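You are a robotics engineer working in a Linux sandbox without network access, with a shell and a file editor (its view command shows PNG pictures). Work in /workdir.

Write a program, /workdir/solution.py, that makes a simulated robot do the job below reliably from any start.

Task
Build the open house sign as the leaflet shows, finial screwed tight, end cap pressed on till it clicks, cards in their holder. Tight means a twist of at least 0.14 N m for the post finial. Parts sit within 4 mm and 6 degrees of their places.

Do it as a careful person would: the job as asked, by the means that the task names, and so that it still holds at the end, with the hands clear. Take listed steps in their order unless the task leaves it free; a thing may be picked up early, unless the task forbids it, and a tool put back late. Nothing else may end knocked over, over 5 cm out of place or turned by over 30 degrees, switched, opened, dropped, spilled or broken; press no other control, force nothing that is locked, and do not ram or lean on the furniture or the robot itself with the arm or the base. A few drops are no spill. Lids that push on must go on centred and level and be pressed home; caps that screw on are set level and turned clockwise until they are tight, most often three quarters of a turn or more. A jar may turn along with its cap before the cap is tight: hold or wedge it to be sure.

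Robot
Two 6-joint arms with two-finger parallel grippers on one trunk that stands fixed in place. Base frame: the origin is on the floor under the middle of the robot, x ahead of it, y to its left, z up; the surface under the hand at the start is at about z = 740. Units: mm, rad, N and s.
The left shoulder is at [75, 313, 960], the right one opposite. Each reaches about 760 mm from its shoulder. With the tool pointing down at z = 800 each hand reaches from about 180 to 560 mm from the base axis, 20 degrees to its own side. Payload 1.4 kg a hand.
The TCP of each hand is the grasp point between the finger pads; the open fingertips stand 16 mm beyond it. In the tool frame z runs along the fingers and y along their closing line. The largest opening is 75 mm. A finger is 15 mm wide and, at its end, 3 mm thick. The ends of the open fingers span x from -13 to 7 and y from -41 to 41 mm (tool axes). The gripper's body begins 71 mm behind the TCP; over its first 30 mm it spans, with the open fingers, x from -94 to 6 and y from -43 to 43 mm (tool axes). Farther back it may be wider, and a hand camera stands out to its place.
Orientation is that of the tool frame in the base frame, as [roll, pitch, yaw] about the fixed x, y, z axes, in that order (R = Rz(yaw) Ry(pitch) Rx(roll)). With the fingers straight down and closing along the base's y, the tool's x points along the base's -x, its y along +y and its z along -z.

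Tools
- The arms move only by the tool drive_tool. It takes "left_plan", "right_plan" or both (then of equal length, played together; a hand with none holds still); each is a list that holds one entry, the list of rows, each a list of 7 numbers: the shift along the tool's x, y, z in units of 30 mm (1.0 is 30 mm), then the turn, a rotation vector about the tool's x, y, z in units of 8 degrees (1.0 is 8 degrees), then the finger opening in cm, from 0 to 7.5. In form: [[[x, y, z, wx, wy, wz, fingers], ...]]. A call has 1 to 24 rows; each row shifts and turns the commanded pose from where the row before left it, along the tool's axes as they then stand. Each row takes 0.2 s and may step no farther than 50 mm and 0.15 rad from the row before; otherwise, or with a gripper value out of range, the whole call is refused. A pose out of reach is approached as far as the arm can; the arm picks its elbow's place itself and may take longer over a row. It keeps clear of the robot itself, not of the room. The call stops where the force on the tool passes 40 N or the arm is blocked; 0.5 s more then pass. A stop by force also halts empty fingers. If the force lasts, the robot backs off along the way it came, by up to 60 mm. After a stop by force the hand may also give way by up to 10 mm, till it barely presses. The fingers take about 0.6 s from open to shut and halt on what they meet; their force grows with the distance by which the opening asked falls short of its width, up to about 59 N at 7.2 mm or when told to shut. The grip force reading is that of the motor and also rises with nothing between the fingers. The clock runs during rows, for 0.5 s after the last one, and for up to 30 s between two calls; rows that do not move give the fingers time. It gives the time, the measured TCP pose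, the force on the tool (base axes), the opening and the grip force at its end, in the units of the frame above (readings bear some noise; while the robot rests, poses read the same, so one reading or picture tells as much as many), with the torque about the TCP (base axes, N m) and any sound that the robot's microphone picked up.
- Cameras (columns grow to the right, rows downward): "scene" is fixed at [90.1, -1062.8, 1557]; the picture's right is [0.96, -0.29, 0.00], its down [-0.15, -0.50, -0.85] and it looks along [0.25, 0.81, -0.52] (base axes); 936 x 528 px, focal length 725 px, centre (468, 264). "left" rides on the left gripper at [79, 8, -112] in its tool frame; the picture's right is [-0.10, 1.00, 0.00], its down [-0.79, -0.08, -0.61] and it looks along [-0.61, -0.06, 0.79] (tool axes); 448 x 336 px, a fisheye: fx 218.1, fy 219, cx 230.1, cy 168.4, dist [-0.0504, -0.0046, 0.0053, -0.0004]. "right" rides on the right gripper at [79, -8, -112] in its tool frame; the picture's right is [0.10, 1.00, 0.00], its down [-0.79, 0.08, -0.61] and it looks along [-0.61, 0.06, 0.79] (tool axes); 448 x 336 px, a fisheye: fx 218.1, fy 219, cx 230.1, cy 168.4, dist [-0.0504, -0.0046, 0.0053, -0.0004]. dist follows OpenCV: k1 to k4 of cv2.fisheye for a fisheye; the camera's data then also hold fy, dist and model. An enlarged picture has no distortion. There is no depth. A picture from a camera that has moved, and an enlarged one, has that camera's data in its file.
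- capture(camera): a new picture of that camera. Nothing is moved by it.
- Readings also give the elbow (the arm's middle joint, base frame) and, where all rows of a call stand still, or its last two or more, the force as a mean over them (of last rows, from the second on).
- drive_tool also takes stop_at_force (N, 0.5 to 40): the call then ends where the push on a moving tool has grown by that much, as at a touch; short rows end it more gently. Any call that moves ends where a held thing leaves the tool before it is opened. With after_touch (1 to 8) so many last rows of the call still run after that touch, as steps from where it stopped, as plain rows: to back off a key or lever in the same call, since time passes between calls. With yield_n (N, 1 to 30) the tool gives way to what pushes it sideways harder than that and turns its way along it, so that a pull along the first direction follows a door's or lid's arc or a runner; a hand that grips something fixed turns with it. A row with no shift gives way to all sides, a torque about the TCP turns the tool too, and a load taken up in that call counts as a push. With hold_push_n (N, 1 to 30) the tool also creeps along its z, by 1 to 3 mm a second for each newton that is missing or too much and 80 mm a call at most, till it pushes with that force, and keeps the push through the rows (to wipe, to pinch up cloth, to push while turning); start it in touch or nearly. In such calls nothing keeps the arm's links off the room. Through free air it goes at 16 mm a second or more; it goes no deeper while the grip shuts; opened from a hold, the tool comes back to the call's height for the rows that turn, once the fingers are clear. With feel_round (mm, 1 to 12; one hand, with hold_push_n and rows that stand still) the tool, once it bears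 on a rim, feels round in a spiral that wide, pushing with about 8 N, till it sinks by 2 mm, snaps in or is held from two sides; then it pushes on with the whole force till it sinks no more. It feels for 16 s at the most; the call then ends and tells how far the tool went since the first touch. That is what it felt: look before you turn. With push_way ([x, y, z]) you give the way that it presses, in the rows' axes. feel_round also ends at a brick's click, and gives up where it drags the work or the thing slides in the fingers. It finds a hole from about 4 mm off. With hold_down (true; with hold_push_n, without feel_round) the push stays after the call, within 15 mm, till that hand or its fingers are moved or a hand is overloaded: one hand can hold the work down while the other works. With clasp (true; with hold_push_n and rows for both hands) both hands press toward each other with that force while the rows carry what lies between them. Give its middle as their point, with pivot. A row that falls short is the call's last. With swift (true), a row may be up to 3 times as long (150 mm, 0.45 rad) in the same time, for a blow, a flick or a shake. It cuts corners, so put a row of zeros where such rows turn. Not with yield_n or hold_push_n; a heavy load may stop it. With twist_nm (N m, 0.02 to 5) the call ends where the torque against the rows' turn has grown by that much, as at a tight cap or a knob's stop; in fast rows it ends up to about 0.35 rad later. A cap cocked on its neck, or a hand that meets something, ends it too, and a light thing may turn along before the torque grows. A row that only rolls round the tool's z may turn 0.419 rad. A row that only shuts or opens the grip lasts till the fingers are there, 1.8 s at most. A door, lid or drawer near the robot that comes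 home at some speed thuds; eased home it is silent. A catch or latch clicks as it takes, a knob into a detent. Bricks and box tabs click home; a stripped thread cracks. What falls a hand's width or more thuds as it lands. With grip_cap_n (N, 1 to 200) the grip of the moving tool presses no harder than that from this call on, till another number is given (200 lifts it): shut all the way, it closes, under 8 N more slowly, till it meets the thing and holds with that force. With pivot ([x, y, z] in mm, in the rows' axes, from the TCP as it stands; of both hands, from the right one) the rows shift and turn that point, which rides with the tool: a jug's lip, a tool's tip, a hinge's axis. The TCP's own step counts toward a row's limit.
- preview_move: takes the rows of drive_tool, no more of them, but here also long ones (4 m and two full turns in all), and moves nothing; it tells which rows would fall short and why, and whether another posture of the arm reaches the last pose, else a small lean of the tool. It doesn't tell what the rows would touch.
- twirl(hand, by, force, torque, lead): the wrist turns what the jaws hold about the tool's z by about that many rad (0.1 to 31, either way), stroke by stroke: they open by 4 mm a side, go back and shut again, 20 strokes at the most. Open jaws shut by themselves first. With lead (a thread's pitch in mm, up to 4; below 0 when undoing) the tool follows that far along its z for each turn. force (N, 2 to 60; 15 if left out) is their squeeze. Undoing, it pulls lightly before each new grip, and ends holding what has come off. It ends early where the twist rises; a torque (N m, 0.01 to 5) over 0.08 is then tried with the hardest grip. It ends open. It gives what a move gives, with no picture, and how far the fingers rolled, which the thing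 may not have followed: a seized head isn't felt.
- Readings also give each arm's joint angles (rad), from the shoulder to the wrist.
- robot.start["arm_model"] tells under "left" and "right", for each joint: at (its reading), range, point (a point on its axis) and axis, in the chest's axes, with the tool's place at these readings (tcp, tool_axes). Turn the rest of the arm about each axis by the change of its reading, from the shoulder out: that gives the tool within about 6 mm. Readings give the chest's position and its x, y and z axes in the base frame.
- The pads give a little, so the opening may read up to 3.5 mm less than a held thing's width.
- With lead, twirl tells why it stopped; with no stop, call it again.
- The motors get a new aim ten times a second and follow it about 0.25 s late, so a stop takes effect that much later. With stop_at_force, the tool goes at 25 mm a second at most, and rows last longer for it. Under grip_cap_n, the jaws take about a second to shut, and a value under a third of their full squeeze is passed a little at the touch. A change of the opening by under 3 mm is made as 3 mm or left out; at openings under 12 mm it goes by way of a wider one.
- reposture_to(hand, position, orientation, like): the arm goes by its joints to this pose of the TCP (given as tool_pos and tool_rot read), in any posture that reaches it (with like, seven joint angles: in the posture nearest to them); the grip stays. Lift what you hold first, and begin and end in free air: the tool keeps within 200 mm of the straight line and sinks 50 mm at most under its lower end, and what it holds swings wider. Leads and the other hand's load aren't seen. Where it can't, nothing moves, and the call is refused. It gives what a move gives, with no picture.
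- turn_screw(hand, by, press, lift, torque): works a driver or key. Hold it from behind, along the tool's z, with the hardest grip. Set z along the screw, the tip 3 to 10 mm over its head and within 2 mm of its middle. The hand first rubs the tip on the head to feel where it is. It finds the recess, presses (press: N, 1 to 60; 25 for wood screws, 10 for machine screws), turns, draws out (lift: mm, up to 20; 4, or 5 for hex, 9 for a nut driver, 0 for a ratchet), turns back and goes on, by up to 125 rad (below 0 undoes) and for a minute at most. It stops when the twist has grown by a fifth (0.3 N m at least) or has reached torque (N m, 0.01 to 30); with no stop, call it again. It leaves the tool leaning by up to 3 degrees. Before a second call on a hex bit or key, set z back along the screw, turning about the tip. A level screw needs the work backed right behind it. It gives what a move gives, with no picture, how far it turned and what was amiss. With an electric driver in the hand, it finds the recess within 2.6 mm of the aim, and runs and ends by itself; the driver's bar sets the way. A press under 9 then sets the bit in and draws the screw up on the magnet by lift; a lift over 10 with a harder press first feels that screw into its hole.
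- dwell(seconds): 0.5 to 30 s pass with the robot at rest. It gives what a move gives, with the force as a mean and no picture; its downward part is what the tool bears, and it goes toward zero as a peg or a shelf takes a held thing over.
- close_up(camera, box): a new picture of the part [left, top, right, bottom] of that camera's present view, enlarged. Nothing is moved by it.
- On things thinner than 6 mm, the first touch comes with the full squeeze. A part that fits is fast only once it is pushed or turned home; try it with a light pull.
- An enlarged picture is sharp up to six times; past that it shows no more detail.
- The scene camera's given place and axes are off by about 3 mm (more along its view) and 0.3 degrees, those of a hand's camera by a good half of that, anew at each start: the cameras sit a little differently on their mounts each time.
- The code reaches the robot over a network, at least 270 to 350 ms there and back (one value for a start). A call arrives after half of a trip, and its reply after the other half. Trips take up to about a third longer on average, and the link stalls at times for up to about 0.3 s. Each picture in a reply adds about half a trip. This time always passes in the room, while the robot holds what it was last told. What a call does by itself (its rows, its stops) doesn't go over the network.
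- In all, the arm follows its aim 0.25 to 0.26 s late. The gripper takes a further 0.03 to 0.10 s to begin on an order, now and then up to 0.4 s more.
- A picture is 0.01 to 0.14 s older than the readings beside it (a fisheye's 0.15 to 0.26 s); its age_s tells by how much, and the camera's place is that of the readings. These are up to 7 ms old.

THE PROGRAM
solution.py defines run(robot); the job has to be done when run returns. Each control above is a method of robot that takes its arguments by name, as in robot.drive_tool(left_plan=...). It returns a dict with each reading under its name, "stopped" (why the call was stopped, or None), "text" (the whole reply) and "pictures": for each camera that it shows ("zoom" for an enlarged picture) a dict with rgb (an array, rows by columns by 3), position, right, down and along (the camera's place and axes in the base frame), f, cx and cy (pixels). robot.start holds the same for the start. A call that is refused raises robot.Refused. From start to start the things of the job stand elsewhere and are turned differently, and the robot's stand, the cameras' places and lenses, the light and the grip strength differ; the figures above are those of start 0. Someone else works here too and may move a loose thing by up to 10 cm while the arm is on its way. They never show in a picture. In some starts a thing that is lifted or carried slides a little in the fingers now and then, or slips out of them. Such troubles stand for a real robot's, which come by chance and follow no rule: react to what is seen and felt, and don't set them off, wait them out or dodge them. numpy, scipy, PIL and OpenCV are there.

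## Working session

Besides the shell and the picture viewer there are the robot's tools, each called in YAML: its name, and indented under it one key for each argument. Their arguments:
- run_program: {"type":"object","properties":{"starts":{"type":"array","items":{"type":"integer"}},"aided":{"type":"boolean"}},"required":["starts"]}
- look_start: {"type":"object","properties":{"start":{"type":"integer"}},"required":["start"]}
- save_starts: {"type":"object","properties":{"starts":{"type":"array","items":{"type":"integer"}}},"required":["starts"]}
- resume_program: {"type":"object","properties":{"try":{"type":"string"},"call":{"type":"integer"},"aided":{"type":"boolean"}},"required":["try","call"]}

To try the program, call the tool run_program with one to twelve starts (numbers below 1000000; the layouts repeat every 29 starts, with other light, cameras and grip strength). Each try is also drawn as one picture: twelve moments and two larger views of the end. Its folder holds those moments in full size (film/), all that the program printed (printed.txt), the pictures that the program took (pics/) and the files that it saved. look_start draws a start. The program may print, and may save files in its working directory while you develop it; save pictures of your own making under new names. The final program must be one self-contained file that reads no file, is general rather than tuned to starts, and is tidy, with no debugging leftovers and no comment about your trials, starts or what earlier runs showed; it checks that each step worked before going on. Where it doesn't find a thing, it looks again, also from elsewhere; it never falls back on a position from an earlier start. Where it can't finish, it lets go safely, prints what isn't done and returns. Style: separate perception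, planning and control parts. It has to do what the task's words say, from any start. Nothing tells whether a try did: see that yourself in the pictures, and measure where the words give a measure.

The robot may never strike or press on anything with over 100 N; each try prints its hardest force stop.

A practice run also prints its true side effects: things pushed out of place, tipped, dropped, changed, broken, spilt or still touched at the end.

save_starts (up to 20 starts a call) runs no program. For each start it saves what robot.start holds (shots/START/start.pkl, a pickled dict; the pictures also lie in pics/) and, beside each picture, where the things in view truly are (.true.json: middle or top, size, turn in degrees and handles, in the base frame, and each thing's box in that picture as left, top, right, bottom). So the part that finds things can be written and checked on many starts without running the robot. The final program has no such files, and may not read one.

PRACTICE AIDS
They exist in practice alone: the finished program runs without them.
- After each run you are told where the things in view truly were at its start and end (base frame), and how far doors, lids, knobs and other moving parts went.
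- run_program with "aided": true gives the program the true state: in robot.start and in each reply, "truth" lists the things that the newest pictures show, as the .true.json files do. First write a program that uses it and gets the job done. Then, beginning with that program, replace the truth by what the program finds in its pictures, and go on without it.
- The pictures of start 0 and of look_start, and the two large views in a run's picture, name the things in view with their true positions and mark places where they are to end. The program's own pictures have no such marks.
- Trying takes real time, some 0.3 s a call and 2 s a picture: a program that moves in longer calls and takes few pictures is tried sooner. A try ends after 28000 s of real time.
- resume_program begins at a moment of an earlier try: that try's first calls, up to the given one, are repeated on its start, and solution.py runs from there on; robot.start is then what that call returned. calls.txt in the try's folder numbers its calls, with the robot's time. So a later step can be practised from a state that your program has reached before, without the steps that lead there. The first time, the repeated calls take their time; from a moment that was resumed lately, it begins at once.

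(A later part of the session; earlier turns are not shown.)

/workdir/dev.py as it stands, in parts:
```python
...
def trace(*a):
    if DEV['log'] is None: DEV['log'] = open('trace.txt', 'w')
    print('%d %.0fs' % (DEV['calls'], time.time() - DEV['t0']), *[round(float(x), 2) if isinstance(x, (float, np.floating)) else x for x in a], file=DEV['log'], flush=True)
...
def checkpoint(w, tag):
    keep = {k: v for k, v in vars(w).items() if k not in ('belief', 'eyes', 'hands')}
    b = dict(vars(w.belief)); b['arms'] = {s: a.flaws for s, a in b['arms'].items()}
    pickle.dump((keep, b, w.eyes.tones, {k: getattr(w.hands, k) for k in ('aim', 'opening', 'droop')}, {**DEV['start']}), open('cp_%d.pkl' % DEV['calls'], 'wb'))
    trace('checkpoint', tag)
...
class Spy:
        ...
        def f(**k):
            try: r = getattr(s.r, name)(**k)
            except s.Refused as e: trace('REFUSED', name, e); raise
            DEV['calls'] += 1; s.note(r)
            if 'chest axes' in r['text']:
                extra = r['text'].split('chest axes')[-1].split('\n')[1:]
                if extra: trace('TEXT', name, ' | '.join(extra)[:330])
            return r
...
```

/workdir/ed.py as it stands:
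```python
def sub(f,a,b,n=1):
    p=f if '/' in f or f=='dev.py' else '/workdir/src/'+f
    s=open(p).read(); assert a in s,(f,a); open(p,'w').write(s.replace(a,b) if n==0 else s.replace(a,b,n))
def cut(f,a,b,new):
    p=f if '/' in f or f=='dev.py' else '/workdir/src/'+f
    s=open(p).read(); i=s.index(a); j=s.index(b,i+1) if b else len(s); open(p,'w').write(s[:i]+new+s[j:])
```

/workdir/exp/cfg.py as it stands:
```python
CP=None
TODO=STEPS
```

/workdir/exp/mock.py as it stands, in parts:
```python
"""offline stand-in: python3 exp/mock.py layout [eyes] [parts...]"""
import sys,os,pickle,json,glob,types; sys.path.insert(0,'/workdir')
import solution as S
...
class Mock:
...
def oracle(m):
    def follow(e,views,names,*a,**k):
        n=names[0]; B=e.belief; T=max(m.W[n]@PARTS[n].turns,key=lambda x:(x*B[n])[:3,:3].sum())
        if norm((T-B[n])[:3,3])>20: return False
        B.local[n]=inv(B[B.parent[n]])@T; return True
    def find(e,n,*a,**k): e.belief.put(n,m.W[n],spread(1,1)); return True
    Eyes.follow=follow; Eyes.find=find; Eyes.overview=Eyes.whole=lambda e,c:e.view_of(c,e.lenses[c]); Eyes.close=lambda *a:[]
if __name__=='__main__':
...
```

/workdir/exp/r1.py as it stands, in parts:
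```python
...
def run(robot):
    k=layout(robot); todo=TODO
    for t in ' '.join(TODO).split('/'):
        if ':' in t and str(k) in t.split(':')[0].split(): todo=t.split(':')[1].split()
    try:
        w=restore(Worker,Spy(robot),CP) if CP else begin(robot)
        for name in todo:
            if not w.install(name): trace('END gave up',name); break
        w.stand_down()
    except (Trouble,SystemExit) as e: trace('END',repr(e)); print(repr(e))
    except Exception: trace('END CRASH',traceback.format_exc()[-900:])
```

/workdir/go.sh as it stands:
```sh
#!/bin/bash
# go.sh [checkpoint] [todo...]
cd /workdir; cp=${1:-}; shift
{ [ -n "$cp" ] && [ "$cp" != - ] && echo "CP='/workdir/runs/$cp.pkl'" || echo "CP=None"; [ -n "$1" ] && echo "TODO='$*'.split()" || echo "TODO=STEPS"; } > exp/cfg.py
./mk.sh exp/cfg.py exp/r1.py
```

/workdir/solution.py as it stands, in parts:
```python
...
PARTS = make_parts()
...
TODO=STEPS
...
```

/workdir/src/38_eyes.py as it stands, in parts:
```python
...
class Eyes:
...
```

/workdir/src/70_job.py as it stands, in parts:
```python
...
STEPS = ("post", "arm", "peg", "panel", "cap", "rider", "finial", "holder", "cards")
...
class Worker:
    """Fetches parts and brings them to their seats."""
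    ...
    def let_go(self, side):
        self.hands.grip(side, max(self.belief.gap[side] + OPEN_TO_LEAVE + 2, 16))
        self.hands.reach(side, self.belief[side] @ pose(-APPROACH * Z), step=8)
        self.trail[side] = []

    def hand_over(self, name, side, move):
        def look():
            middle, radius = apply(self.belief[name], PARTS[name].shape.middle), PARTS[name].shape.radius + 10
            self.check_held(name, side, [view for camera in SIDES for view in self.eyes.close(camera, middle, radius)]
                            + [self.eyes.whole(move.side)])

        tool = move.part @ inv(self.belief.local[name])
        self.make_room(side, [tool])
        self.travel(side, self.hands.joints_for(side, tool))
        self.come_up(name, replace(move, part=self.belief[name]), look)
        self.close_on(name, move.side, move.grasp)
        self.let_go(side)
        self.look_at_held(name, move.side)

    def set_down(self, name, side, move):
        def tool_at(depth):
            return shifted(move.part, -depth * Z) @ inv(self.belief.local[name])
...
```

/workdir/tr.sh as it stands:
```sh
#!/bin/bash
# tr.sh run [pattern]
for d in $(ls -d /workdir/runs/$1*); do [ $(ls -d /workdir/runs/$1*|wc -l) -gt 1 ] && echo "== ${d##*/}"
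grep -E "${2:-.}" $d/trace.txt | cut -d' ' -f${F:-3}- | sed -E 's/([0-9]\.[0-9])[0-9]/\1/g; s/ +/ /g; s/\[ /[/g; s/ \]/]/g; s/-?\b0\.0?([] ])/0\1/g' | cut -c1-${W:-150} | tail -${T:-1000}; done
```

```bash
cd /workdir && cat src/60_hands.py src/38_eyes.py
```

```text
# ======================================================================================
# Control: moving the arms
# ======================================================================================

class Trouble(Exception):
    """A step did not go as it should; the text says how."""


class Hands:
    """Drives the soft arms by joint angles, making up for their friction and droop from the readings."""

    FRICTION = np.array([0.8, 3.2, 1.5, 6.5, 6.5, 7.5]) / 1000  # how far each joint trails its aim

    def __init__(self, robot, belief):
        self.robot, self.belief, self.reply = robot, belief, robot.start
        self.drawn = {side: Kinematics(side, robot.start) for side in SIDES}
        self.aim, self.opening = dict(belief.q), dict.fromkeys(SIDES, WIDEST)
        self.droop = {side: np.zeros(6) for side in SIDES}
        self.heard = ""

    def call(self, control, **arguments):
        try:
            self.reply = control(**arguments)
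        except self.robot.Refused as refusal:
            raise Trouble(f"a move was refused: {refusal}") from None
        self.heard += self.reply["text"].split("chest axes")[-1]
        self.belief.read(self.reply)

    def renew_aim(self, side):
        """Commands the present pose outright, so that the aim from which rows count is known."""
        self.aim[side] = self.within_limits(side, self.belief.q[side] + self.droop[side])
        tool = self.drawn[side].tool(self.aim[side])
        self.call(self.robot.reposture_to, hand=side, position=tool[:3, 3].tolist(),
                  orientation=Rotation.from_matrix(tool[:3, :3]).as_euler("xyz").tolist(),
                  like=list(map(float, self.reply[f"{side}_joint angles"])))

    def within_limits(self, side, q):
        return np.clip(q, self.drawn[side].low + (0.01, 0.01, -0.05, 0.01, 0.01, 0.01), self.drawn[side].high - 0.01)

    def drive(self, aims, pace=1.0, **options):
        """Leads each named hand through its joint aims, in rows of at most pace times the longest allowed.

        False if the twist stop that was asked for ended the move.
        """
        tracks = {side: np.vstack([self.aim[side], self.within_limits(side, np.array(q))]) for side, q in aims.items()}
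        knots = np.arange(len(next(iter(tracks.values()))), dtype=float)

        def rows_at(side, times):
            tools = self.drawn[side].tool(np.stack([np.interp(times, knots, q) for q in tracks[side].T], 1))
            steps = inv(tools[:-1]) @ tools[1:]
            return np.c_[steps[:, :3, 3] / 30, rotvec(steps[:, :3, :3]) / (8 * DEG),
                         np.full(len(steps), self.opening[side] / 10)]

        fine = np.linspace(0, knots[-1], 8 * len(knots) - 7)
        sizes = np.max([np.maximum(norm(rows[:, :3]) / 1.45, norm(rows[:, 3:6]) / 0.95)
                        for rows in (rows_at(side, fine) for side in tracks)], 0)
        counts = np.maximum(np.ceil(8 * sizes.reshape(-1, 8).max(1) / pace), 1)
        times = np.concatenate([[0], *(k + np.arange(1, count + 1) / count for k, count in enumerate(counts))])
        for first in range(0, len(times) - 1, 24):
            plans = {f"{side}_plan": [rows_at(side, times[first:first + 25]).tolist()] for side in tracks}
            self.call(self.robot.drive_tool, **plans, **options)
            if why := self.reply["stopped"]:
                for side in tracks:
                    self.renew_aim(side)
                if "twist_nm" in options and "passed its limit" not in why:
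                    return False
                raise Trouble(f"a move was stopped: {why}")
        self.aim.update({side: track[-1] for side, track in tracks.items()})
        return True

    def joints_for(self, side, tools):
        q, room = self.belief.arms[side].solve(tools @ inv(self.belief.local[side]))
        if np.min(room) < -0.12:
            raise Trouble(f"the {side} hand can't reach that far")
        return q

    def lead(self, side, step):
        """How far the aim must lie beyond the joints while they make a step."""
        return self.droop[side] + np.clip(step, -self.FRICTION, self.FRICTION)

    def go(self, side, waypoints, pace=1.0, learning=0.4):
        """Goes through joint waypoints in free air, and learns the droop from where it arrives."""
        aims = waypoints + self.lead(side, np.diff([self.belief.q[side], *waypoints], axis=0))
        self.drive({side: [*aims, aims[-1]]}, pace)
        if self.lags(side) and norm(self.reply[f"{side}_contact_force"]) < 12:
            self.renew_aim(side)
            self.drive({side: [aims[-1]] * 2}, 0.3)
        self.check_free(side)
        self.droop[side] = np.clip(self.droop[side] + learning * (waypoints[-1] - self.belief.q[side]), -0.05, 0.05)

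    def lags(self, side):
        lag = self.aim[side] - self.droop[side] - self.belief.q[side]
        if (np.abs(lag) > 0.025 + 3 * self.FRICTION).any():
            trace("LAG", lag * 100, self.belief.q[side], self.reply[f"{side}_contact_force"])
        return (np.abs(lag) > 0.025 + 3 * self.FRICTION).any()

    def check_free(self, side):
        """Gives way at once if something has held the hand back."""
        if self.lags(side):
            self.relax(side)
            raise Trouble(f"the {side} hand met something")

    def relax(self, *sides):
        self.drive({side: np.linspace(self.aim[side], self.belief.q[side] + self.droop[side], 4)[1:] for side in sides})

    def reach(self, side, tool, step=12.0):
        """Goes straight to a true tool pose."""
        start = self.belief[side]
        count = int(norm(difference(tool, start) * (1, 1, 1, 150, 150, 150)) / step) + 1
        self.go(side, self.joints_for(side, np.array([between(start, tool, k / count) for k in range(1, count + 1)])))

    def bends(self, side, point):
        """How far the aims must lie beyond the joints for each newton (along x, y and z) pressed with at a point."""
        return (self.belief.arms[side].jacobian(self.belief.q[side], point)[:3] / Kinematics.STIFFNESS).T

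    def grip(self, side, opening, force=200):
        self.opening[side] = float(np.clip(opening, 0, WIDEST))
        self.drive({side: [self.aim[side]] * 3}, grip_cap_n=force)
        return self.belief.gap[side]


class Glide:
    """Leads a hand, or the part in it, along a straight way, on which pose_at gives its pose for each depth.

    While the joints keep turning the same way their lag stays the same, so that one of its points,
    the nose, can be steered finely by small shifts of the aim.
    """

    INSET = 3.5  # a leading corner is set up to this far inside the mouth
    CATCH = 2.0  # and about this deep

    def __init__(self, hands, side, name, pose_at, nose=(0, 0, 0)):
        self.hands, self.belief, self.side, self.name, self.pose_at = hands, hands.belief, side, name, pose_at
        self.nose, self.askew, self.bias, self.steps = np.array(nose, float), pose(), np.zeros(6), 0
        self.outward = -1 if name in PARTS and PARTS[name].hollow else 1
        self.asked = self.depth

    @property
    def way(self):
        return (self.pose_at(1) - self.pose_at(0))[:3, 3]

    @property
    def point(self):
        return apply(self.belief[self.name], self.nose)

    def miss(self, depth):
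        return self.point - apply(self.pose_at(depth) @ self.askew, self.nose)

    @property
    def depth(self):
        return self.miss(0) @ self.way

    @property
    def aside(self):
        return norm(self.miss(self.depth))

    def joints(self, depth, askew):
        wanted = self.pose_at(depth) @ askew
        wanted = shifted(turned(wanted, self.bias[3:], apply(wanted, self.nose)), self.bias[:3])
        return self.hands.joints_for(self.side, wanted @ self.belief.relative(self.side, self.name)[0])

    def aims(self, depths):
        ahead = np.where(np.diff([self.asked, *depths]) < 0, -10, 10)
        here, there = (np.array([self.joints(depth, self.askew) for depth in each]) for each in (depths, depths + ahead))
        self.asked = depths[-1]
        return here + self.hands.lead(self.side, there - here)

    def stations(self, depth, step):
        return np.linspace(self.asked, depth, int(abs(depth - self.asked) / step) + 3)[1:]

    def steer_to(self, depth):
        """Goes on through free air, and learns from where the nose arrives."""
        self.hands.drive({self.side: self.aims(self.stations(depth, 8))})
        self.hands.check_free(self.side)
        turn = difference(self.belief[self.name], self.pose_at(depth) @ self.askew)[3:]
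        trace("steer", depth, self.miss(depth), turn / DEG)
        self.steps += 1
        self.bias -= max(0.7 - 0.1 * self.steps, 0.4) * np.r_[self.miss(depth), turn * (norm(turn) > 0.8 * DEG)]
        if norm(self.bias[:3]) > 10:
            self.relax()
            raise Trouble(f"something holds the {self.side} hand off its way")

    def home_in(self, depth, within, tries=4):
        for _ in range(tries):
            self.steer_to(depth)
            if self.aside < within:
                break

    def sideways(self, out, mm, newtons):
        """A change of the aims that makes a nose slide over a face, by a distance and against a drag."""
        jacobian = self.belief.arms[self.side].jacobian(self.belief.q[self.side], self.point)
        give, sink = self.compliance @ out, self.compliance @ self.way
        return np.linalg.solve(jacobian, np.r_[mm * out + newtons * (give - sink * (give @ self.way) / (sink @ self.way)), 0, 0, 0])

    def push(self, newtons):
        return self.hands.bends(self.side, self.point) @ self.way * newtons

    @property
    def compliance(self):
        return self.belief.arms[self.side].compliance(self.belief.q[self.side], self.point)

    def press_to(self, depth, force=0.0, wiggle=0.0):
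        """Goes on in touch and ends pushing with a force; a wiggle circles about the way meanwhile."""
        aims = self.aims(np.r_[self.stations(depth, 3), [depth] * (12 if wiggle else 1)])
        count, out = len(aims), unit(np.cross(self.way, (1, 2, 3)))
        aims += np.minimum(np.arange(1, count + 1) / 3, 1)[:, None] * self.push(force)
        for k in range(1, count - 1) if wiggle else ():
            aims[k] += wiggle * min(k / (count - 6), 1) * self.sideways(rot(self.way * k * 1.2) @ out, 1, 0.3)
        self.hands.drive({self.side: aims})
        trace("press", depth, force, wiggle, "->", self.depth, self.miss(self.depth), difference(self.belief[self.name], self.pose_at(depth))[3:] / DEG, self.hands.reply[f"{self.side}_contact_force"])
        return self.depth

    def corners(self, reach):
        """The corners of a nose, first those in which a shove also bears it down."""
        bearing = self.outward * np.linalg.solve(self.compliance, self.way) @ self.pose_at(0)[:3, :3]
        return sorted(np.unique(corners(np.negative(reach), reach), axis=0), key=lambda corner: -np.sign(corner) @ bearing)

    def inset(self, corner):
        return self.outward * np.clip(corner, -self.INSET, self.INSET)

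    def leaning(self, corner):
        """The part's own motion by which a corner of its nose leads and points into the mouth."""
        slopes = np.clip(self.CATCH / np.maximum(2 * np.abs(corner) - np.abs(self.inset(corner)), 1), 2 * DEG, 14 * DEG)
        tilt = np.cross(np.sign(corner) * slopes, self.way @ self.pose_at(0)[:3, :3])
        return shifted(turned(pose(), tilt, self.nose + corner), -self.inset(corner))

    def line_up(self, depth, askew):
        self.asked, self.askew = depth, askew
        self.hands.go(self.side, [self.joints(depth, askew)], pace=0.3, learning=0)

    def edge_in(self, corner, depth):
        """Sets the leading corner in, slides it into the mouth's corner, rights the part there and goes on to a depth."""
        home, push = shifted(self.askew, self.inset(corner)), self.push(1)
        half = turned(pose(), rotvec(home[:3, :3]) / 2, self.nose + corner)
        shove = self.sideways(self.pose_at(0)[:3, :3] @ np.sign(self.inset(corner)), 2.3, 0.6)
        stages = ((1.5, self.askew, 0, 0, 3), (2.5, self.askew, 0, 0.7, 2), (2.5, home, 1, 0.9, 7), (5, half, 1, 1.5, 4),
                  (6, pose(), 0.5, 1.5, 4), (depth, pose(), 0, 2, 3))
        aims, last = [self.hands.aim[self.side]], self.joints(self.asked, self.askew)
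        for self.asked, self.askew, aside, ahead, rows in stages:
            q = self.joints(self.asked, self.askew) + aside * shove
            aims += list(np.linspace(aims[-1], q + self.hands.lead(self.side, 3 * (q - last)) + ahead * push, rows + 1)[1:])
            last = q
        self.hands.drive({self.side: aims[1:]})
        trace("edge", corner, "->", self.depth, self.miss(self.depth))

    def back_to(self, depth):
        self.relax()
        self.hands.drive({self.side: self.aims(self.stations(depth, 4))})

    def relax(self):
        self.asked = self.depth
        self.hands.relax(self.side)


# ======================================================================================
# Perception: taking pictures and following parts in them
# ======================================================================================

class Eyes:
    WELL_SEEN, RECOGNISED, SEEN = 0.55, 0.46, 0.36  # merits of a sighting

    def __init__(self, robot, belief):
        self.robot, self.belief = robot, belief
        self.lenses = {camera: Picture(robot.start["pictures"][camera]) for camera in (*SIDES, "scene")}
        self.tones = {camera: [lens.table_tone] for camera, lens in self.lenses.items()}

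    def view_of(self, camera, picture):
        back = inv(self.belief[f"{camera} camera"])
        robot = [(shape, back @ frame) for side in SIDES for shape, frame in self.belief.bodies(side, side != camera)]
        return View(picture, f"{camera} camera", robot)

    def overview(self, camera):
        """A whole picture that shows much of the table, from which the camera's colour cast is learnt."""
        picture = Picture(self.robot.capture(camera=camera)["pictures"][camera])
        self.tones[camera].append(picture.table_tone)
        return self.view_of(camera, picture)

    def whole(self, camera):
        data = self.robot.capture(camera=camera)["pictures"][camera]
        return self.view_of(camera, Picture(data, np.median(self.tones[camera], 0)))

    def close(self, camera, centre, radius):
        """A list with an enlarged view of a ball in the room; it is empty if the camera looks elsewhere."""
        lens, seen = self.lenses[camera], apply(inv(self.belief[f"{camera} camera"]), centre)
        if seen[2] < 20 or not lens.shows(lens.project(seen)):
            return []
        widest = (lens.size if lens.bulge is None else lens.size[[1, 1]]) / 2 - 0.01
        half = widest * np.clip(radius / norm(seen) * lens.focal[1] / widest[1], 1 / 6, 0.7)
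        middle = np.clip(lens.project(seen), half + 0.005, lens.size - half - 0.005)
        data = self.robot.close_up(camera=camera, box=np.r_[middle - half, middle + half].tolist())["pictures"]["zoom"]
        return [self.view_of(camera, Picture(data, np.median(self.tones[camera], 0)))]

    def in_sight(self, camera, spots, *left_out):
        """The share of spots that nothing hides from a camera."""
        view = self.view_of(camera, self.lenses[camera])
        seen = apply(inv(self.belief[view.camera]), spots)
        free = cast(view.things(self.belief, self.belief.poses(), *left_out), unit(seen))[0] > norm(seen)
        return np.mean(free & view.picture.shows(view.picture.project(seen)) & (seen[:, 2] > 0))

    def best_fit(self, views, names, doubts):
        """Fits parts to views, allowing the first of them ever more of a move."""
        best = None
        for doubt in doubts:
            trial = self.belief.corrected()
            trial.loosen(names[0], doubt)
            sighting = fit(trial, views, names)
            if best is None or sighting.merit > best.merit + 0.05:
                best = sighting
            if best.merit > self.WELL_SEEN or not best.merit:
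                break
        trace_fit(self.belief, best, views, names)
        return best

    def follow(self, views, names, doubts, least=SEEN):
        """Corrects the belief by a sighting of parts. False if they aren't where they were, None if they are hidden."""
        best = self.best_fit(views, names, doubts)
        if best.merit > least:
            self.belief.adopt(best.belief)
        return bool(best.merit > least) if best.merit else None

    def close_ups(self, name, at, count=2):
        """Enlarged views of a part at a pose, from the cameras that see it best."""
        shape, skin = PARTS[name].shape, apply(at, part_skin(name))
        middle = apply(at, shape.middle)
        merits = {camera: self.in_sight(camera, skin, name) - norm(self.belief[f"{camera} camera"][:3, 3] - middle) / 5000
                  for camera in self.lenses}
        return [view for camera in sorted(merits, key=merits.get)[-count:] if merits[camera] > 0.1
                for view in self.close(camera, middle, shape.radius + 25)]

    def try_guess(self, name, guess, views):
        """The best sighting of a part near a guessed pose, which may be the wrong way round."""
        part, sightings = PARTS[name], []
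        views = views if name == "leaflet" else self.close_ups(name, guess)
        on_axis = abs(guess[2, 2]) > 0.99
        count = 1 if on_axis and (part.symmetry > 1 or part.footing) else 8 if part.round else 2
        for k in range(count):
            trial, at = self.belief.corrected(), turned(guess, 2 * np.pi * k / count * Z, apply(guess, part.shape.middle))
            tilt = 2 if part.footing or (part.round and not on_axis) else 0.02 if name == "base" else 0.2
            trial.put(name, at, on_table(at, 3 + part.shape.radius / 25, min(400 / part.shape.radius, 12), tilt))
            for other, slot in RACK_SLOTS.items() if name == "rack" else ():
                if other not in self.belief.slots:
                    trial.put(other, slot, spread((1, 0.5, 0.2), np.array([2, 0.2, 0.5])), name)
            sightings.append(fit(trial, views, [name]))
        best = max(sightings, key=lambda each: each.merit)
        trace_fit(best.belief, best, views, [name])
        return best

    def find(self, name, overviews):
        """Looks for a part where it last was, then wherever whole pictures suggest. True if it is found."""
        belief, part = self.belief, PARTS[name]
        least = self.RECOGNISED if part.host else self.SEEN
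        if name in belief.local:
            if self.follow(overviews + self.close_ups(name, belief[name]), [name], [on_table(belief[name], 1, 1)], least):
                return True
        scan = Scan(belief, overviews, {other: at for other, at in belief.poses().items() if not belief.hangs_on(other, name)})
        rests = part.rests if name in belief.slots else part.rests[:1]
        guesses = sorted((guess for rest in rests for guess in scan.guesses(name, rest, 4)), key=lambda guess: -guess[0])
        guesses = [at for merit, at in guesses[:6] if merit > max(0.12, 0.6 * guesses[0][0])]
        if name in RACK_SLOTS and "rack" in belief.local:
            guesses.insert(0, belief["rack"] @ RACK_SLOTS[name])
        best = Sighting(belief)
        for count, guess in enumerate(guesses, 1):
            best = max(best, self.try_guess(name, guess, overviews), key=lambda each: each.merit)
            if best.merit > self.WELL_SEEN and count >= len(rests):
                break
        trace("FIND", name, best.merit, name in best.belief.local and off_truth(name, best.belief[name]))
        if best.merit > least:
            belief.adopt(best.belief)
            for other in RACK_SLOTS:
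                if belief.hangs_on(other, "rack"):
                    belief.hang(other, None)
        return best.merit > least


def on_table(frame, mm, degrees, tilt=0.0):
    """The doubt of a pose that may slide and turn on the table."""
    return in_own_axes(frame, spread((mm, mm, tilt / 3), np.array([tilt, tilt, degrees])))
```

```bash
cd /workdir && cat src/35_belief.py src/37_find.py
```

```text
# ======================================================================================
# Perception: what is known of where things are
# ======================================================================================

class Belief:
    """A tree of frames with one covariance of all their errors, each a twist in the frame's own axes."""

    def __init__(self):
        self.local, self.parent, self.slots = {}, {}, {}
        self.covariance = np.zeros((0, 0))

    def enter(self, name, covariance):
        """Gives a name errors that are independent of all others."""
        if name not in self.slots:
            self.slots[name] = slice(len(self.covariance), len(self.covariance) + len(covariance))
            self.covariance = np.pad(self.covariance, (0, len(covariance)))
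        slot = self.slots[name]
        self.covariance[slot, :] = self.covariance[:, slot] = 0
        self.loosen(name, covariance)

    def loosen(self, name, covariance):
        self.covariance[self.slots[name], self.slots[name]] += covariance

    def put(self, name, frame, covariance, parent=None):
        self.local[name], self.parent[name] = frame, parent
        self.enter(name, covariance)

    def forget(self, name):
        self.local.pop(name, None)
        self.parent.pop(name, None)

    def locate(self, name):
        """A frame's pose in the room, and its twist for each error."""
        if name is None:
            return pose(), np.zeros((6, len(self.covariance)))
        above, twist = self.locate(self.parent[name])
        twist = adjoint(inv(self.local[name])) @ twist
        twist[:, self.slots[name]] += np.eye(6)
        return above @ self.local[name], twist

    def __getitem__(self, name):
        return self.locate(name)[0]

    def relative(self, name, to):
        (frame, twist), (origin, origin_twist) = self.locate(name), self.locate(to)
        return inv(origin) @ frame, twist - adjoint(inv(frame) @ origin) @ origin_twist

    def hangs_on(self, name, root):
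        return name == root or (name in self.parent and self.hangs_on(self.parent[name], root))

    def hang(self, name, parent):
        """From now on the frame moves with another parent."""
        frame, twist = self.relative(name, parent)
        change = np.eye(len(self.covariance))
        change[self.slots[name]] = twist
        self.local[name], self.parent[name], self.covariance = frame, parent, change @ self.covariance @ change.T

    def reframe(self, name, like):
        """Describes a symmetric part by that one of its equal poses which is most like a given pose."""
        wanted = inv(self[name]) @ like
        turn = max(PARTS[name].turns, key=lambda each: (each * wanted).sum())
        change = np.eye(len(self.covariance))
        change[self.slots[name], self.slots[name]] = adjoint(inv(turn))
        self.local[name], self.covariance = self.local[name] @ turn, change @ self.covariance @ change.T

    def poses(self):
        return {name: self[name] for name in self.local if name in PARTS}

    def corrected(self, errors=None):
        """A copy with errors put right."""
        out = copy.deepcopy(self)
        if errors is not None:
            out.correct(errors)
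        return out

    def correct(self, errors):
        for name in self.local:
            self.local[name] = self.local[name] @ screw(errors[self.slots[name]])

    def adopt(self, other):
        self.__dict__.update(other.__dict__)


class RobotBelief(Belief):
    """A belief that also holds the hands, whose poses follow from the joints, and the cameras."""

    FLAWS = np.r_[np.array([0, 0.4, 0, 0, 0, 0]) * DEG, 0, 0, -1.6, np.array([0, -1, 0, 0.04, 0.04, 0.45, 0.95]) * DEG]
    FLAW_DOUBTS = np.r_[np.array([0.8, 0.8, 0.6, 2.2, 2, 5]) * DEG, 7, 6, 2.5,
                        np.array([0.2, 0.5, 0.1, 0.03, 0.03, 0.25, 0.4]) * DEG]
    HAND_DOUBT = spread(0.8, 0.18)

    def __init__(self, start):
        super().__init__()
        self.arms = {side: Kinematics(side, start) for side in SIDES}
        self.q, self.gap, self.wrists = {}, {}, {}
        self.put("scene camera", camera_pose(start["pictures"]["scene"]), spread((3, 3, 6), 0.3))
        for side, arm in self.arms.items():
            self.q[side] = arm.angles(start[f"{side}_joint angles"])
            mount = inv(arm.tool(self.q[side])) @ camera_pose(start["pictures"][side])
            arm.flaws = self.FLAWS.copy()
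            self.enter(f"{side} arm", np.diag(self.FLAW_DOUBTS ** 2))
            self.put(side, pose(), self.HAND_DOUBT, f"{side} arm")
            self.put(f"{side} camera", mount, spread(1.5, 0.2), side)
        self.read(start)

    def read(self, reply):
        """Takes in new readings. What the arm's model leaves unexplained changes as the arm moves."""
        for side, arm in self.arms.items():
            q, slot = arm.angles(reply[f"{side}_joint angles"]), self.slots[side]
            moved = np.abs(q - self.q[side]).max()
            if moved > 0:
                kept = 0.85 * np.exp(-moved / 0.3)
                self.covariance[slot, :] *= kept
                self.covariance[:, slot] *= kept
                self.loosen(side, (1 - kept ** 2) * self.HAND_DOUBT)
                self.local[side] = screw(kept * unscrew(self.local[side]))
            self.q[side], self.gap[side] = q, reply[f"{side}_finger_gap"]
        self.follow_joints()

    def follow_joints(self):
        for side, arm in self.arms.items():
            tool = arm.tool(self.q[side])
            joints = np.kron(np.eye(2), tool[:3, :3].T) @ arm.jacobian(self.q[side])
            sags = (joints * arm.loads(self.q[side]))[:, 1:5]
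            self.wrists[f"{side} arm"] = tool, np.hstack([joints, adjoint(inv(tool) @ arm.foot()), sags])

    def locate(self, name):
        if name not in self.wrists:
            return super().locate(name)
        twist = np.zeros((6, len(self.covariance)))
        tool, twist[:, self.slots[name]] = self.wrists[name]
        return tool, twist

    def correct(self, errors):
        super().correct(errors)
        for side, arm in self.arms.items():
            arm.flaws = arm.flaws + errors[self.slots[f"{side} arm"]]
        self.follow_joints()

    def bodies(self, side, boom=True):
        return self.arms[side].bodies(self.q[side], self.gap[side], boom)

    def load(self, side):
        """The part in a hand and its pose there."""
        return next(((name, self.local[name]) for name in PARTS if self.parent.get(name) == side), None)


@dataclass
class View:
    """A picture, the name of its camera's frame, and the robot's bodies as placed in that frame."""

    picture: Picture
    camera: str
    robot: list

    def things(self, belief, poses, *left_out):
        back = inv(belief[self.camera])
        return self.robot + [(shape, back @ frame) for shape, frame in surroundings(poses, *left_out)]


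@dataclass
class Sighting:
    """A belief fitted to pictures."""

    belief: Belief
    expected: float = 0.0  # how many edge points were to be seen
    found: float = 0.0     # the share of them that was found
    weakest: float = 0.0   # the least such share among the edges that fix any one motion of the first part

    @property
    def merit(self):
        return min(self.found, 0.2 + self.weakest) * (self.expected >= 15)


def surroundings(poses, *left_out):
    return [TABLE, STAND] + [(PARTS[name].shape, frame) for name, frame in poses.items() if name not in left_out]


def fit(belief, views, names, most=160):
    """Fits the edges of parts to pictures, correcting all that their places there depend on."""
    errors = np.zeros(len(belief.covariance))
    for attempt in range(3):
        now, probes, twists, owners = belief.corrected(errors), [], [], []
        poses = now.poses()
        for view, name in itertools.product(views, names):
            frame, twist = now.relative(name, view.camera)
            doubt = twist @ belief.covariance @ twist.T / (30 if attempt else 1)
            each = Probes(view.picture, PARTS[name].shape, frame, view.things(now, poses, name), doubt, most)
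            if each.count:
                probes, twists, owners = probes + [each], twists + [twist], owners + [name]
        if not probes:
            return Sighting(belief)
        match = Match(probes, twists)
        step = match.best_errors(belief.covariance, errors, searching=not attempt) - errors
        errors += step
        if np.abs(match.gain @ step).max() < 2:
            break
    support, after = match.pull(match.gain @ step)[0], belief.corrected(errors)
    information = (match.gain.T * support * match.weights) @ match.gain
    covariance = np.linalg.solve(np.eye(len(errors)) + belief.covariance @ information, belief.covariance)
    after.covariance = (covariance + covariance.T) / 2
    bearing = np.vstack([each.bearing * (name == names[0]) for each, name in zip(probes, owners)])
    found, expected = ((bearing.T * share * match.worth) @ bearing + prior * np.eye(6) for share, prior in ((support, 1), (1, 2)))
    weakest = np.linalg.eigvals(np.linalg.solve(expected, found)).real.min()
    return Sighting(after, match.worth.sum(), support @ match.worth / match.worth.sum(), weakest)


# ======================================================================================
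# Perception: guessing where a part is from its colour and bulk
# ======================================================================================

CELL = 3.0
CELLS = np.stack(np.meshgrid(np.arange(120, 960, CELL), np.arange(-750, 620, CELL), [0], indexing="ij"), -1)


def pattern(name, lying):
    """Heights, and weights for the cells there: above 0 within a part's paint, below 0 round it."""
    part, painted = PARTS[name], Shape()
    for hull in itertools.compress(part.shape.hulls, np.equal(part.shape.paints, part.paint)):
        painted.solid(apply(lying, hull), part.paint)
    half = int(norm(painted.vertices[:, :2]).max() / CELL) + 10
    steps = CELL * np.arange(-half, half + 1)
    if name == "leaflet":  # it hides what lies behind it, so only its foot tells
        along, behind = np.meshgrid(np.abs(steps) - painted.high[0], steps - painted.low[1], indexing="ij")
        strip = np.abs(behind - 20) < 20
        heights, zones = [TABLE_TOP], [(1, strip & (along < 0)), (-0.4, strip & (np.abs(along - 16) < 12)),
                                       (-0.6, (along < 25) & (np.abs(behind + 14) < 12))]
    else:
        heights = painted.low[2] + np.ptp(painted.vertices[:, 2]) * np.array([0.2, 0.55, 0.9, 1]) + (0, 0, 0, 9)
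        around = np.stack(np.meshgrid(steps, steps, heights, indexing="ij"), -1)
        distance = painted.distance(around.reshape(-1, 3)).reshape(around.shape[:-1])
        zones = [(1, distance < 0.6), (-0.8, (distance > 4) & (distance < 17))]
    return heights, sum(weight * zone / zone.sum() for weight, zone in zones).astype(np.float32)


class Scan:
    """What whole pictures show over the table, beyond the things at known poses."""

    def __init__(self, belief, views, poses):
        self.layers = []
        for view in views:
            coarse = np.stack(np.meshgrid(*(np.arange(1, size, 3) for size in view.picture.size)), -1)
            far, known = cast(view.things(belief, poses), view.picture.rays(coarse).reshape(-1, 3))
            far = np.where(known == GREEN, 1e4, np.minimum(far, 1e4)).reshape(coarse.shape[:2]) * view.picture.shows(coarse)
            self.layers.append((view.picture, inv(belief[view.camera]), far, known.reshape(far.shape)))
        green = self.presence(GREEN, [TABLE_TOP])[..., 0] > 0.5
        patches = ndimage.label(ndimage.binary_opening(green, iterations=3))[0]
        large = np.isin(patches, np.flatnonzero(np.bincount(patches.ravel()) > 1500)[1:])
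        beyond = np.ones(green.shape, np.uint8)
        if large.any():
            cv2.fillConvexPoly(beyond, cv2.convexHull(np.argwhere(large)[:, ::-1]), 0)
        self.off_table = CELL * ndimage.distance_transform_edt(beyond)

    def presence(self, paint, heights):
        """From 0 to 1, for each cell at given heights: how well all pictures that see it show a paint there."""
        points = (CELLS + np.outer(heights, Z)).astype(np.float32)
        total, weight = 0.3 * np.log(0.15), 0.3
        for picture, back, far, known in self.layers:
            seen = apply(back.astype(np.float32), points.reshape(len(points), -1, 3))
            pixels = picture.project(seen).astype(np.float32)
            likeness = picture.likeness(picture.rgb, GREEN)
            if paint != GREEN:
                likeness, far = picture.likeness(picture.rgb, paint) * (1 - likeness), far * (known != paint)
            visible = cv2.remap(far, pixels / 3, None, cv2.INTER_NEAREST) > norm(seen)
            total += visible * np.log(0.03 + cv2.remap(likeness, pixels, None, cv2.INTER_LINEAR))
            weight += visible
        return np.exp(total / weight).reshape(points.shape[:-1]).astype(np.float32)

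    def guesses(self, name, rest, count):
        """The likeliest poses of a part that rests in a given way, best first, as (merit, pose)."""
        part, lying = PARTS[name], resting(name, rest)
        heights, weights = pattern(name, lying)
        half, extent = len(weights) // 2, np.abs(apply(lying, part.shape.vertices)).max(0) + 10
        found = np.pad(self.presence(part.paint, heights), ((half, half), (half, half), (0, 0)))
        step = 360 if part.round and abs(rest[2, 2]) > 0.99 else int(np.clip(700 / part.shape.radius, 3, 20))
        yaws = range(*(part.yaws if rest is part.rests[0] else (0, 360)), step)
        turns = (cv2.warpAffine(weights, cv2.getRotationMatrix2D((half, half), yaw, 1), weights.shape[:2]) for yaw in yaws)
        merits = np.array([cv2.matchTemplate(found, turn, cv2.TM_CCORR) for turn in turns])
        best, out = merits.max(0) * (self.off_table < part.shape.radius / 4), []
        for _ in range(count):
            i, j = np.unravel_index(best.argmax(), best.shape)
            out.append((best[i, j], pose(CELLS[i, j, 0], rot(yaws[merits[:, i, j].argmax()] * DEG * Z)) @ lying))
            best[(np.abs(apply(lying @ inv(out[-1][1]), CELLS[:, :, 0])) < extent).all(-1)] = -1
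        return out
```

```bash
cd /workdir && PYTHONPATH=/workdir python3 - <<'E'
from ed import *
sub('exp/mock.py',"    Eyes.follow=follow;","    Worker.check_sign=lambda w,v,strict=True:[follow(w.eyes,v,[n]) for n in w.built]\n    Eyes.follow=follow;")
E
./go.sh - && (time python3 exp/mock.py 0 post finial) 2>&1 | tail -5; ./tr.sh mock0 'UNSURE|MOVE|END|TROUBLE|PLACED|stroke'
```

```text
real	0m7.831s
user	0m10.931s
sys	0m0.319s
UNSURE 0 []
UNSURE 1 []
UNSURE 2 []
MOVE post take left 6.1
MOVE post place left 0.7
PLACED post 0 0 0.0
MOVE finial take right 2.3
MOVE finial place right 0.6
PLACED finial 3.0 0 0.0
stroke right 4.5 100.0 [-0.9 0 -0.1 9.]
UNSURE 0 []
stroke right 5.1 110.0 [-0.9 0 -0.1 9.]
UNSURE 0 []
stroke right 5.1 110.0 [-0.9 0 -0.1 9.]
UNSURE 0 []
stroke right 5.1 110.0 [-0.9 0 -0.1 9.]
UNSURE 0 []
stroke right 5.1 110.0 [-0.9 0 -0.1 9.]
UNSURE 0 []
stroke right 5.1 110.0 [-0.9 0 -0.1 9.]
END gave up finial
```

```bash
cd /workdir && PYTHONPATH=/workdir python3 - <<'E'
from ed import *
sub('70_job.py','''                break
        self.let_go(side)

    # ---- the course''','''                break
        self.let_go(side)
        return True

    # ---- the course''')
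E
cat > mocks.sh <<'E'
#!/bin/bash
# mocks.sh layouts...   (uses a private copy of the build)
cd /workdir; mkdir -p /tmp/mk; { cat src/*.py dev.py; echo "CP=None;TODO=STEPS"; cat exp/r1.py; } > /tmp/mk/solution.py
printf '%s\n' "$@" | OMP_NUM_THREADS=1 OPENBLAS_NUM_THREADS=1 SOL=/tmp/mk xargs -P2 -I{} sh -c "python3 exp/mock.py {} $PARTS > /tmp/mk/{}.log 2>&1"
E
chmod +x mocks.sh; sed -i "s#sys.path.insert(0,'/workdir')#sys.path.insert(0,os.environ.get('SOL','/workdir'))#" exp/mock.py
./go.sh - 0 8: post finial && (nohup ./mocks.sh $(seq 0 14) >/dev/null 2>&1 &) ; sleep 1; echo ok
```

```text
ok
```

run_program:
  starts: [0,8]
  aided: true

```text
start 0: the program ran to its end; ended at 145 s after 93 calls; force stops 0; side effects: none; picture: runs/036_start0/film.png
truly, at the start (base frame, mm): sign post middle [294.0, 145.0, 754.0], turned -76.0 degrees; sign arm middle [341.0, -114.0, 754.0], turned -79.0 degrees; brass locking peg middle [603.0, -143.0, 760.0], turned 43.0 degrees; hanging sign panel middle [500.0, 253.0, 806.0], turned -104.0 degrees; rider strip middle [466.0, 288.0, 764.0], turned -104.0 degrees; card holder middle [449.0, -250.0, 754.0], turned 50.0 degrees; sales card pack middle [659.0, 284.0, 765.0], turned 125.0 degrees; arm end cap middle [270.0, -227.0, 749.0], turned -50.0 degrees; post finial middle [242.0, -68.0, 755.0], turned -176.0 degrees; sign base middle [470.0, -25.0, 768.0], turned -90.0 degrees; sign parts rack middle [460.0, 263.0, 749.0], turned -104.0 degrees
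truly, at the end (base frame, mm): sign post middle [495.0, 60.0, 857.0], turned 90.0 degrees; sign arm middle [341.0, -114.0, 754.0], turned -79.0 degrees; brass locking peg middle [603.0, -143.0, 760.0], turned 43.0 degrees; hanging sign panel middle [500.0, 253.0, 806.0], turned -104.0 degrees; rider strip middle [466.0, 288.0, 764.0], turned -104.0 degrees; card holder middle [449.0, -250.0, 754.0], turned 50.0 degrees; sales card pack middle [659.0, 284.0, 765.0], turned 125.0 degrees; arm end cap middle [270.0, -227.0, 749.0], turned -50.0 degrees; post finial middle [242.0, -68.0, 755.0], turned -176.0 degrees; sign base middle [470.0, -25.0, 768.0], turned -90.0 degrees; sign parts rack middle [460.0, 263.0, 749.0], turned -104.0 degrees; sign leaflet middle [743.0, -205.0, 873.0], turned -89.0 degrees

start 8: the program ran to its end; ended at 145 s after 90 calls; force stops 0; side effects: none; picture: runs/036_start8/film.png
truly, at the start (base frame, mm): sign post middle [328.0, 100.0, 754.0], turned -72.0 degrees; sign arm middle [349.0, -169.0, 754.0], turned -84.0 degrees; brass locking peg middle [583.0, 28.0, 760.0], turned -94.0 degrees; hanging sign panel middle [548.0, 203.0, 806.0], turned -119.0 degrees; rider strip middle [524.0, 246.0, 764.0], turned -119.0 degrees; card holder middle [362.0, -406.0, 754.0], turned -134.0 degrees; sales card pack middle [346.0, 304.0, 765.0], turned 57.0 degrees; arm end cap middle [243.0, -260.0, 749.0], turned 163.0 degrees; post finial middle [407.0, -328.0, 755.0], turned -83.0 degrees; sign base middle [470.0, -75.0, 768.0], turned -90.0 degrees; sign parts rack middle [512.0, 223.0, 749.0], turned -119.0 degrees
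truly, at the end (base frame, mm): sign post middle [495.0, 10.0, 858.0], turned -90.0 degrees; sign arm middle [349.0, -169.0, 754.0], turned -84.0 degrees; brass locking peg middle [583.0, 28.0, 760.0], turned -94.0 degrees; hanging sign panel middle [548.0, 203.0, 806.0], turned -119.0 degrees; rider strip middle [524.0, 246.0, 764.0], turned -119.0 degrees; card holder middle [362.0, -406.0, 754.0], turned -134.0 degrees; sales card pack middle [346.0, 304.0, 765.0], turned 57.0 degrees; arm end cap middle [243.0, -260.0, 749.0], turned 163.0 degrees; post finial middle [407.0, -328.0, 755.0], turned -83.0 degrees; sign base middle [470.0, -75.0, 768.0], turned -90.0 degrees; sign parts rack middle [512.0, 223.0, 749.0], turned -119.0 degrees; sign leaflet middle [666.0, -314.0, 873.0], turned -86.0 degrees
```

```bash
cd /workdir && T=12 ./tr.sh 036; tail -12 runs/036_start0/trace.txt | cut -c1-200 | tail -8
```

```text
== 036_start0
 if not w.install(name): trace('END gave up',name); break
 ~~~~~~~~~^^^^^^
File "solution.py", line 2463, in install
 self.advance(name) if name not in self.built else None
 ~~~~~~~~~~~~^^^^^^
File "solution.py", line 2442, in advance
 checkpoint(self, name + " " + move.kind)
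 ~~~~~~~~~~^^^^^^^^^^^^^^^^^^^^^^^^^^^^^^
File "solution.py", line 2510, in checkpoint
 pickle.dump((keep, b, w.eyes.tones, {k: getattr(w.hands, k) for k in ('aim', 'opening', 'droop')}, {**DEV['start']}), open('cp_%d.pkl' % DEV['calls']
 ~~~~~~~~~~~^^^^^^^^^^^^^^^^^^^^^^^^^^^^^^^^^^^^^^^^^^^^^^^^^^^^^^^^^^^^^^^^^^^^^^^^^^^^^^^^^^^^^^^^^^^^^^^^^^^^^^^^^^^^^^^^^^^^^^^^^^^^^^^^^^^^^^^^^^
pickle <class '<run_path>.Move'>: import of module '<run_path>' failed
== 036_start8
 if not w.install(name): trace('END gave up',name); break
 ~~~~~~~~~^^^^^^
File "solution.py", line 2463, in install
 self.advance(name) if name not in self.built else None
 ~~~~~~~~~~~~^^^^^^
File "solution.py", line 2442, in advance
 checkpoint(self, name + " " + move.kind)
 ~~~~~~~~~~^^^^^^^^^^^^^^^^^^^^^^^^^^^^^^
File "solution.py", line 2510, in checkpoint
 pickle.dump((keep, b, w.eyes.tones, {k: getattr(w.hands, k) for k in ('aim', 'opening', 'droop')}, {**DEV['start']}), open('cp_%d.pkl' % DEV['calls']
 ~~~~~~~~~~~^^^^^^^^^^^^^^^^^^^^^^^^^^^^^^^^^^^^^^^^^^^^^^^^^^^^^^^^^^^^^^^^^^^^^^^^^^^^^^^^^^^^^^^^^^^^^^^^^^^^^^^^^^^^^^^^^^^^^^^^^^^^^^^^^^^^^^^^^^
pickle <class '<run_path>.Move'>: import of module '<run_path>' failed
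  File "solution.py", line 2442, in advance
    checkpoint(self, name + " " + move.kind)
    ~~~~~~~~~~^^^^^^^^^^^^^^^^^^^^^^^^^^^^^^
  File "solution.py", line 2510, in checkpoint
    pickle.dump((keep, b, w.eyes.tones, {k: getattr(w.hands, k) for k in ('aim', 'opening', 'droop')}, {**DEV['start']}), open('cp_%d.pkl' % DEV['calls'], 'wb'))
    ~~~~~~~~~~~^^^^^^^^^^^^^^^^^^^^^^^^^^^^^^^^^^^^^^^^^^^^^^^^^^^^^^^^^^^^^^^^^^^^^^^^^^^^^^^^^^^^^^^^^^^^^^^^^^^^^^^^^^^^^^^^^^^^^^^^^^^^^^^^^^^^^^^^^^^^^^^^^^
_pickle.PicklingError: Can't pickle <class '<run_path>.Move'>: import of module '<run_path>' failed
```

```bash
cd /workdir && PYTHONPATH=/workdir python3 - <<'E'
from ed import *
sub('dev.py',"('belief', 'eyes', 'hands')","('belief', 'eyes', 'hands', 'last_hold')")
sub('exp/r1.py',"except Exception: trace('END CRASH',traceback.format_exc()[-900:])","except Exception as e: trace('END CRASH',repr(e),[(f.name,f.lineno) for f in traceback.extract_tb(e.__traceback__)[::-1][:6]])")
E
./go.sh - 0 8: post finial / 10 11: post arm peg panel cap rider holder cards; ./tr.sh mock 'END|TROUBLE' | tr '\n' '|' | sed 's/==/\n/g' | cut -c1-300
```

```text
 mock0|TROUBLE the peg didn't stay where it was set down|TROUBLE no way is found to bring the peg to its place|TROUBLE no way is found to bring the peg to its place|TROUBLE no way is found to bring the peg to its place|TROUBLE no way is found to bring the peg to its place|TROUBLE no way is found to 
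 mock1|TROUBLE the left arm finds no free way|TROUBLE the fingers shut to 21 mm on the cards|TROUBLE the fingers shut to 21 mm on the cards|TROUBLE the fingers shut to 21 mm on the cards|TROUBLE the fingers shut to 21 mm on the cards|TROUBLE the fingers shut to 21 mm on the cards|TROUBLE the fingers
 mock10|TROUBLE no way is found to bring the holder to its place|TROUBLE no way is found to bring the holder to its place|TROUBLE no way is found to bring the holder to its place|TROUBLE no way is found to bring the holder to its place|TROUBLE no way is found to bring the holder to its place|TROUBLE
 mock11|
 mock2|TROUBLE the fingers shut to 5 mm on the peg|TROUBLE the right arm finds no free way|TROUBLE the right arm finds no free way|TROUBLE the right arm finds no free way|TROUBLE the right arm finds no free way|TROUBLE the right arm finds no free way|END gave up peg|
 mock3|TROUBLE no way is found to bring the finial to its place|TROUBLE no way is found to bring the finial to its place|TROUBLE no way is found to bring the finial to its place|TROUBLE no way is found to bring the finial to its place|TROUBLE no way is found to bring the finial to its place|TROUBLE 
 mock4|TROUBLE no way is found to bring the peg to its place|TROUBLE no way is found to bring the peg to its place|TROUBLE no way is found to bring the peg to its place|TROUBLE no way is found to bring the peg to its place|TROUBLE no way is found to bring the peg to its place|TROUBLE no way is found
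 mock5|TROUBLE the fingers shut to 0 mm on the panel|TROUBLE the fingers shut to 0 mm on the panel|TROUBLE the fingers shut to 0 mm on the panel|TROUBLE the fingers shut to 0 mm on the panel|TROUBLE the fingers shut to 0 mm on the panel|TROUBLE the fingers shut to 0 mm on the panel|END gave up panel
 mock6|TROUBLE the right arm finds no free way|TROUBLE the right arm finds no free way|TROUBLE the right arm finds no free way|TROUBLE the right arm finds no free way|TROUBLE the right arm finds no free way|
 mock7|TROUBLE no way is found to bring the cap to its place|TROUBLE no way is found to bring the cap to its place|TROUBLE no way is found to bring the cap to its place|TROUBLE no way is found to bring the cap to its place|TROUBLE no way is found to bring the cap to its place|TROUBLE no way is found
 mock8|TROUBLE the fingers shut to 0 mm on the panel|TROUBLE the fingers shut to 0 mm on the panel|TROUBLE the fingers shut to 0 mm on the panel|TROUBLE the fingers shut to 0 mm on the panel|TROUBLE the fingers shut to 0 mm on the panel|TROUBLE the fingers shut to 0 mm on the panel|END gave up panel
 mock9|END gave up arm|
```

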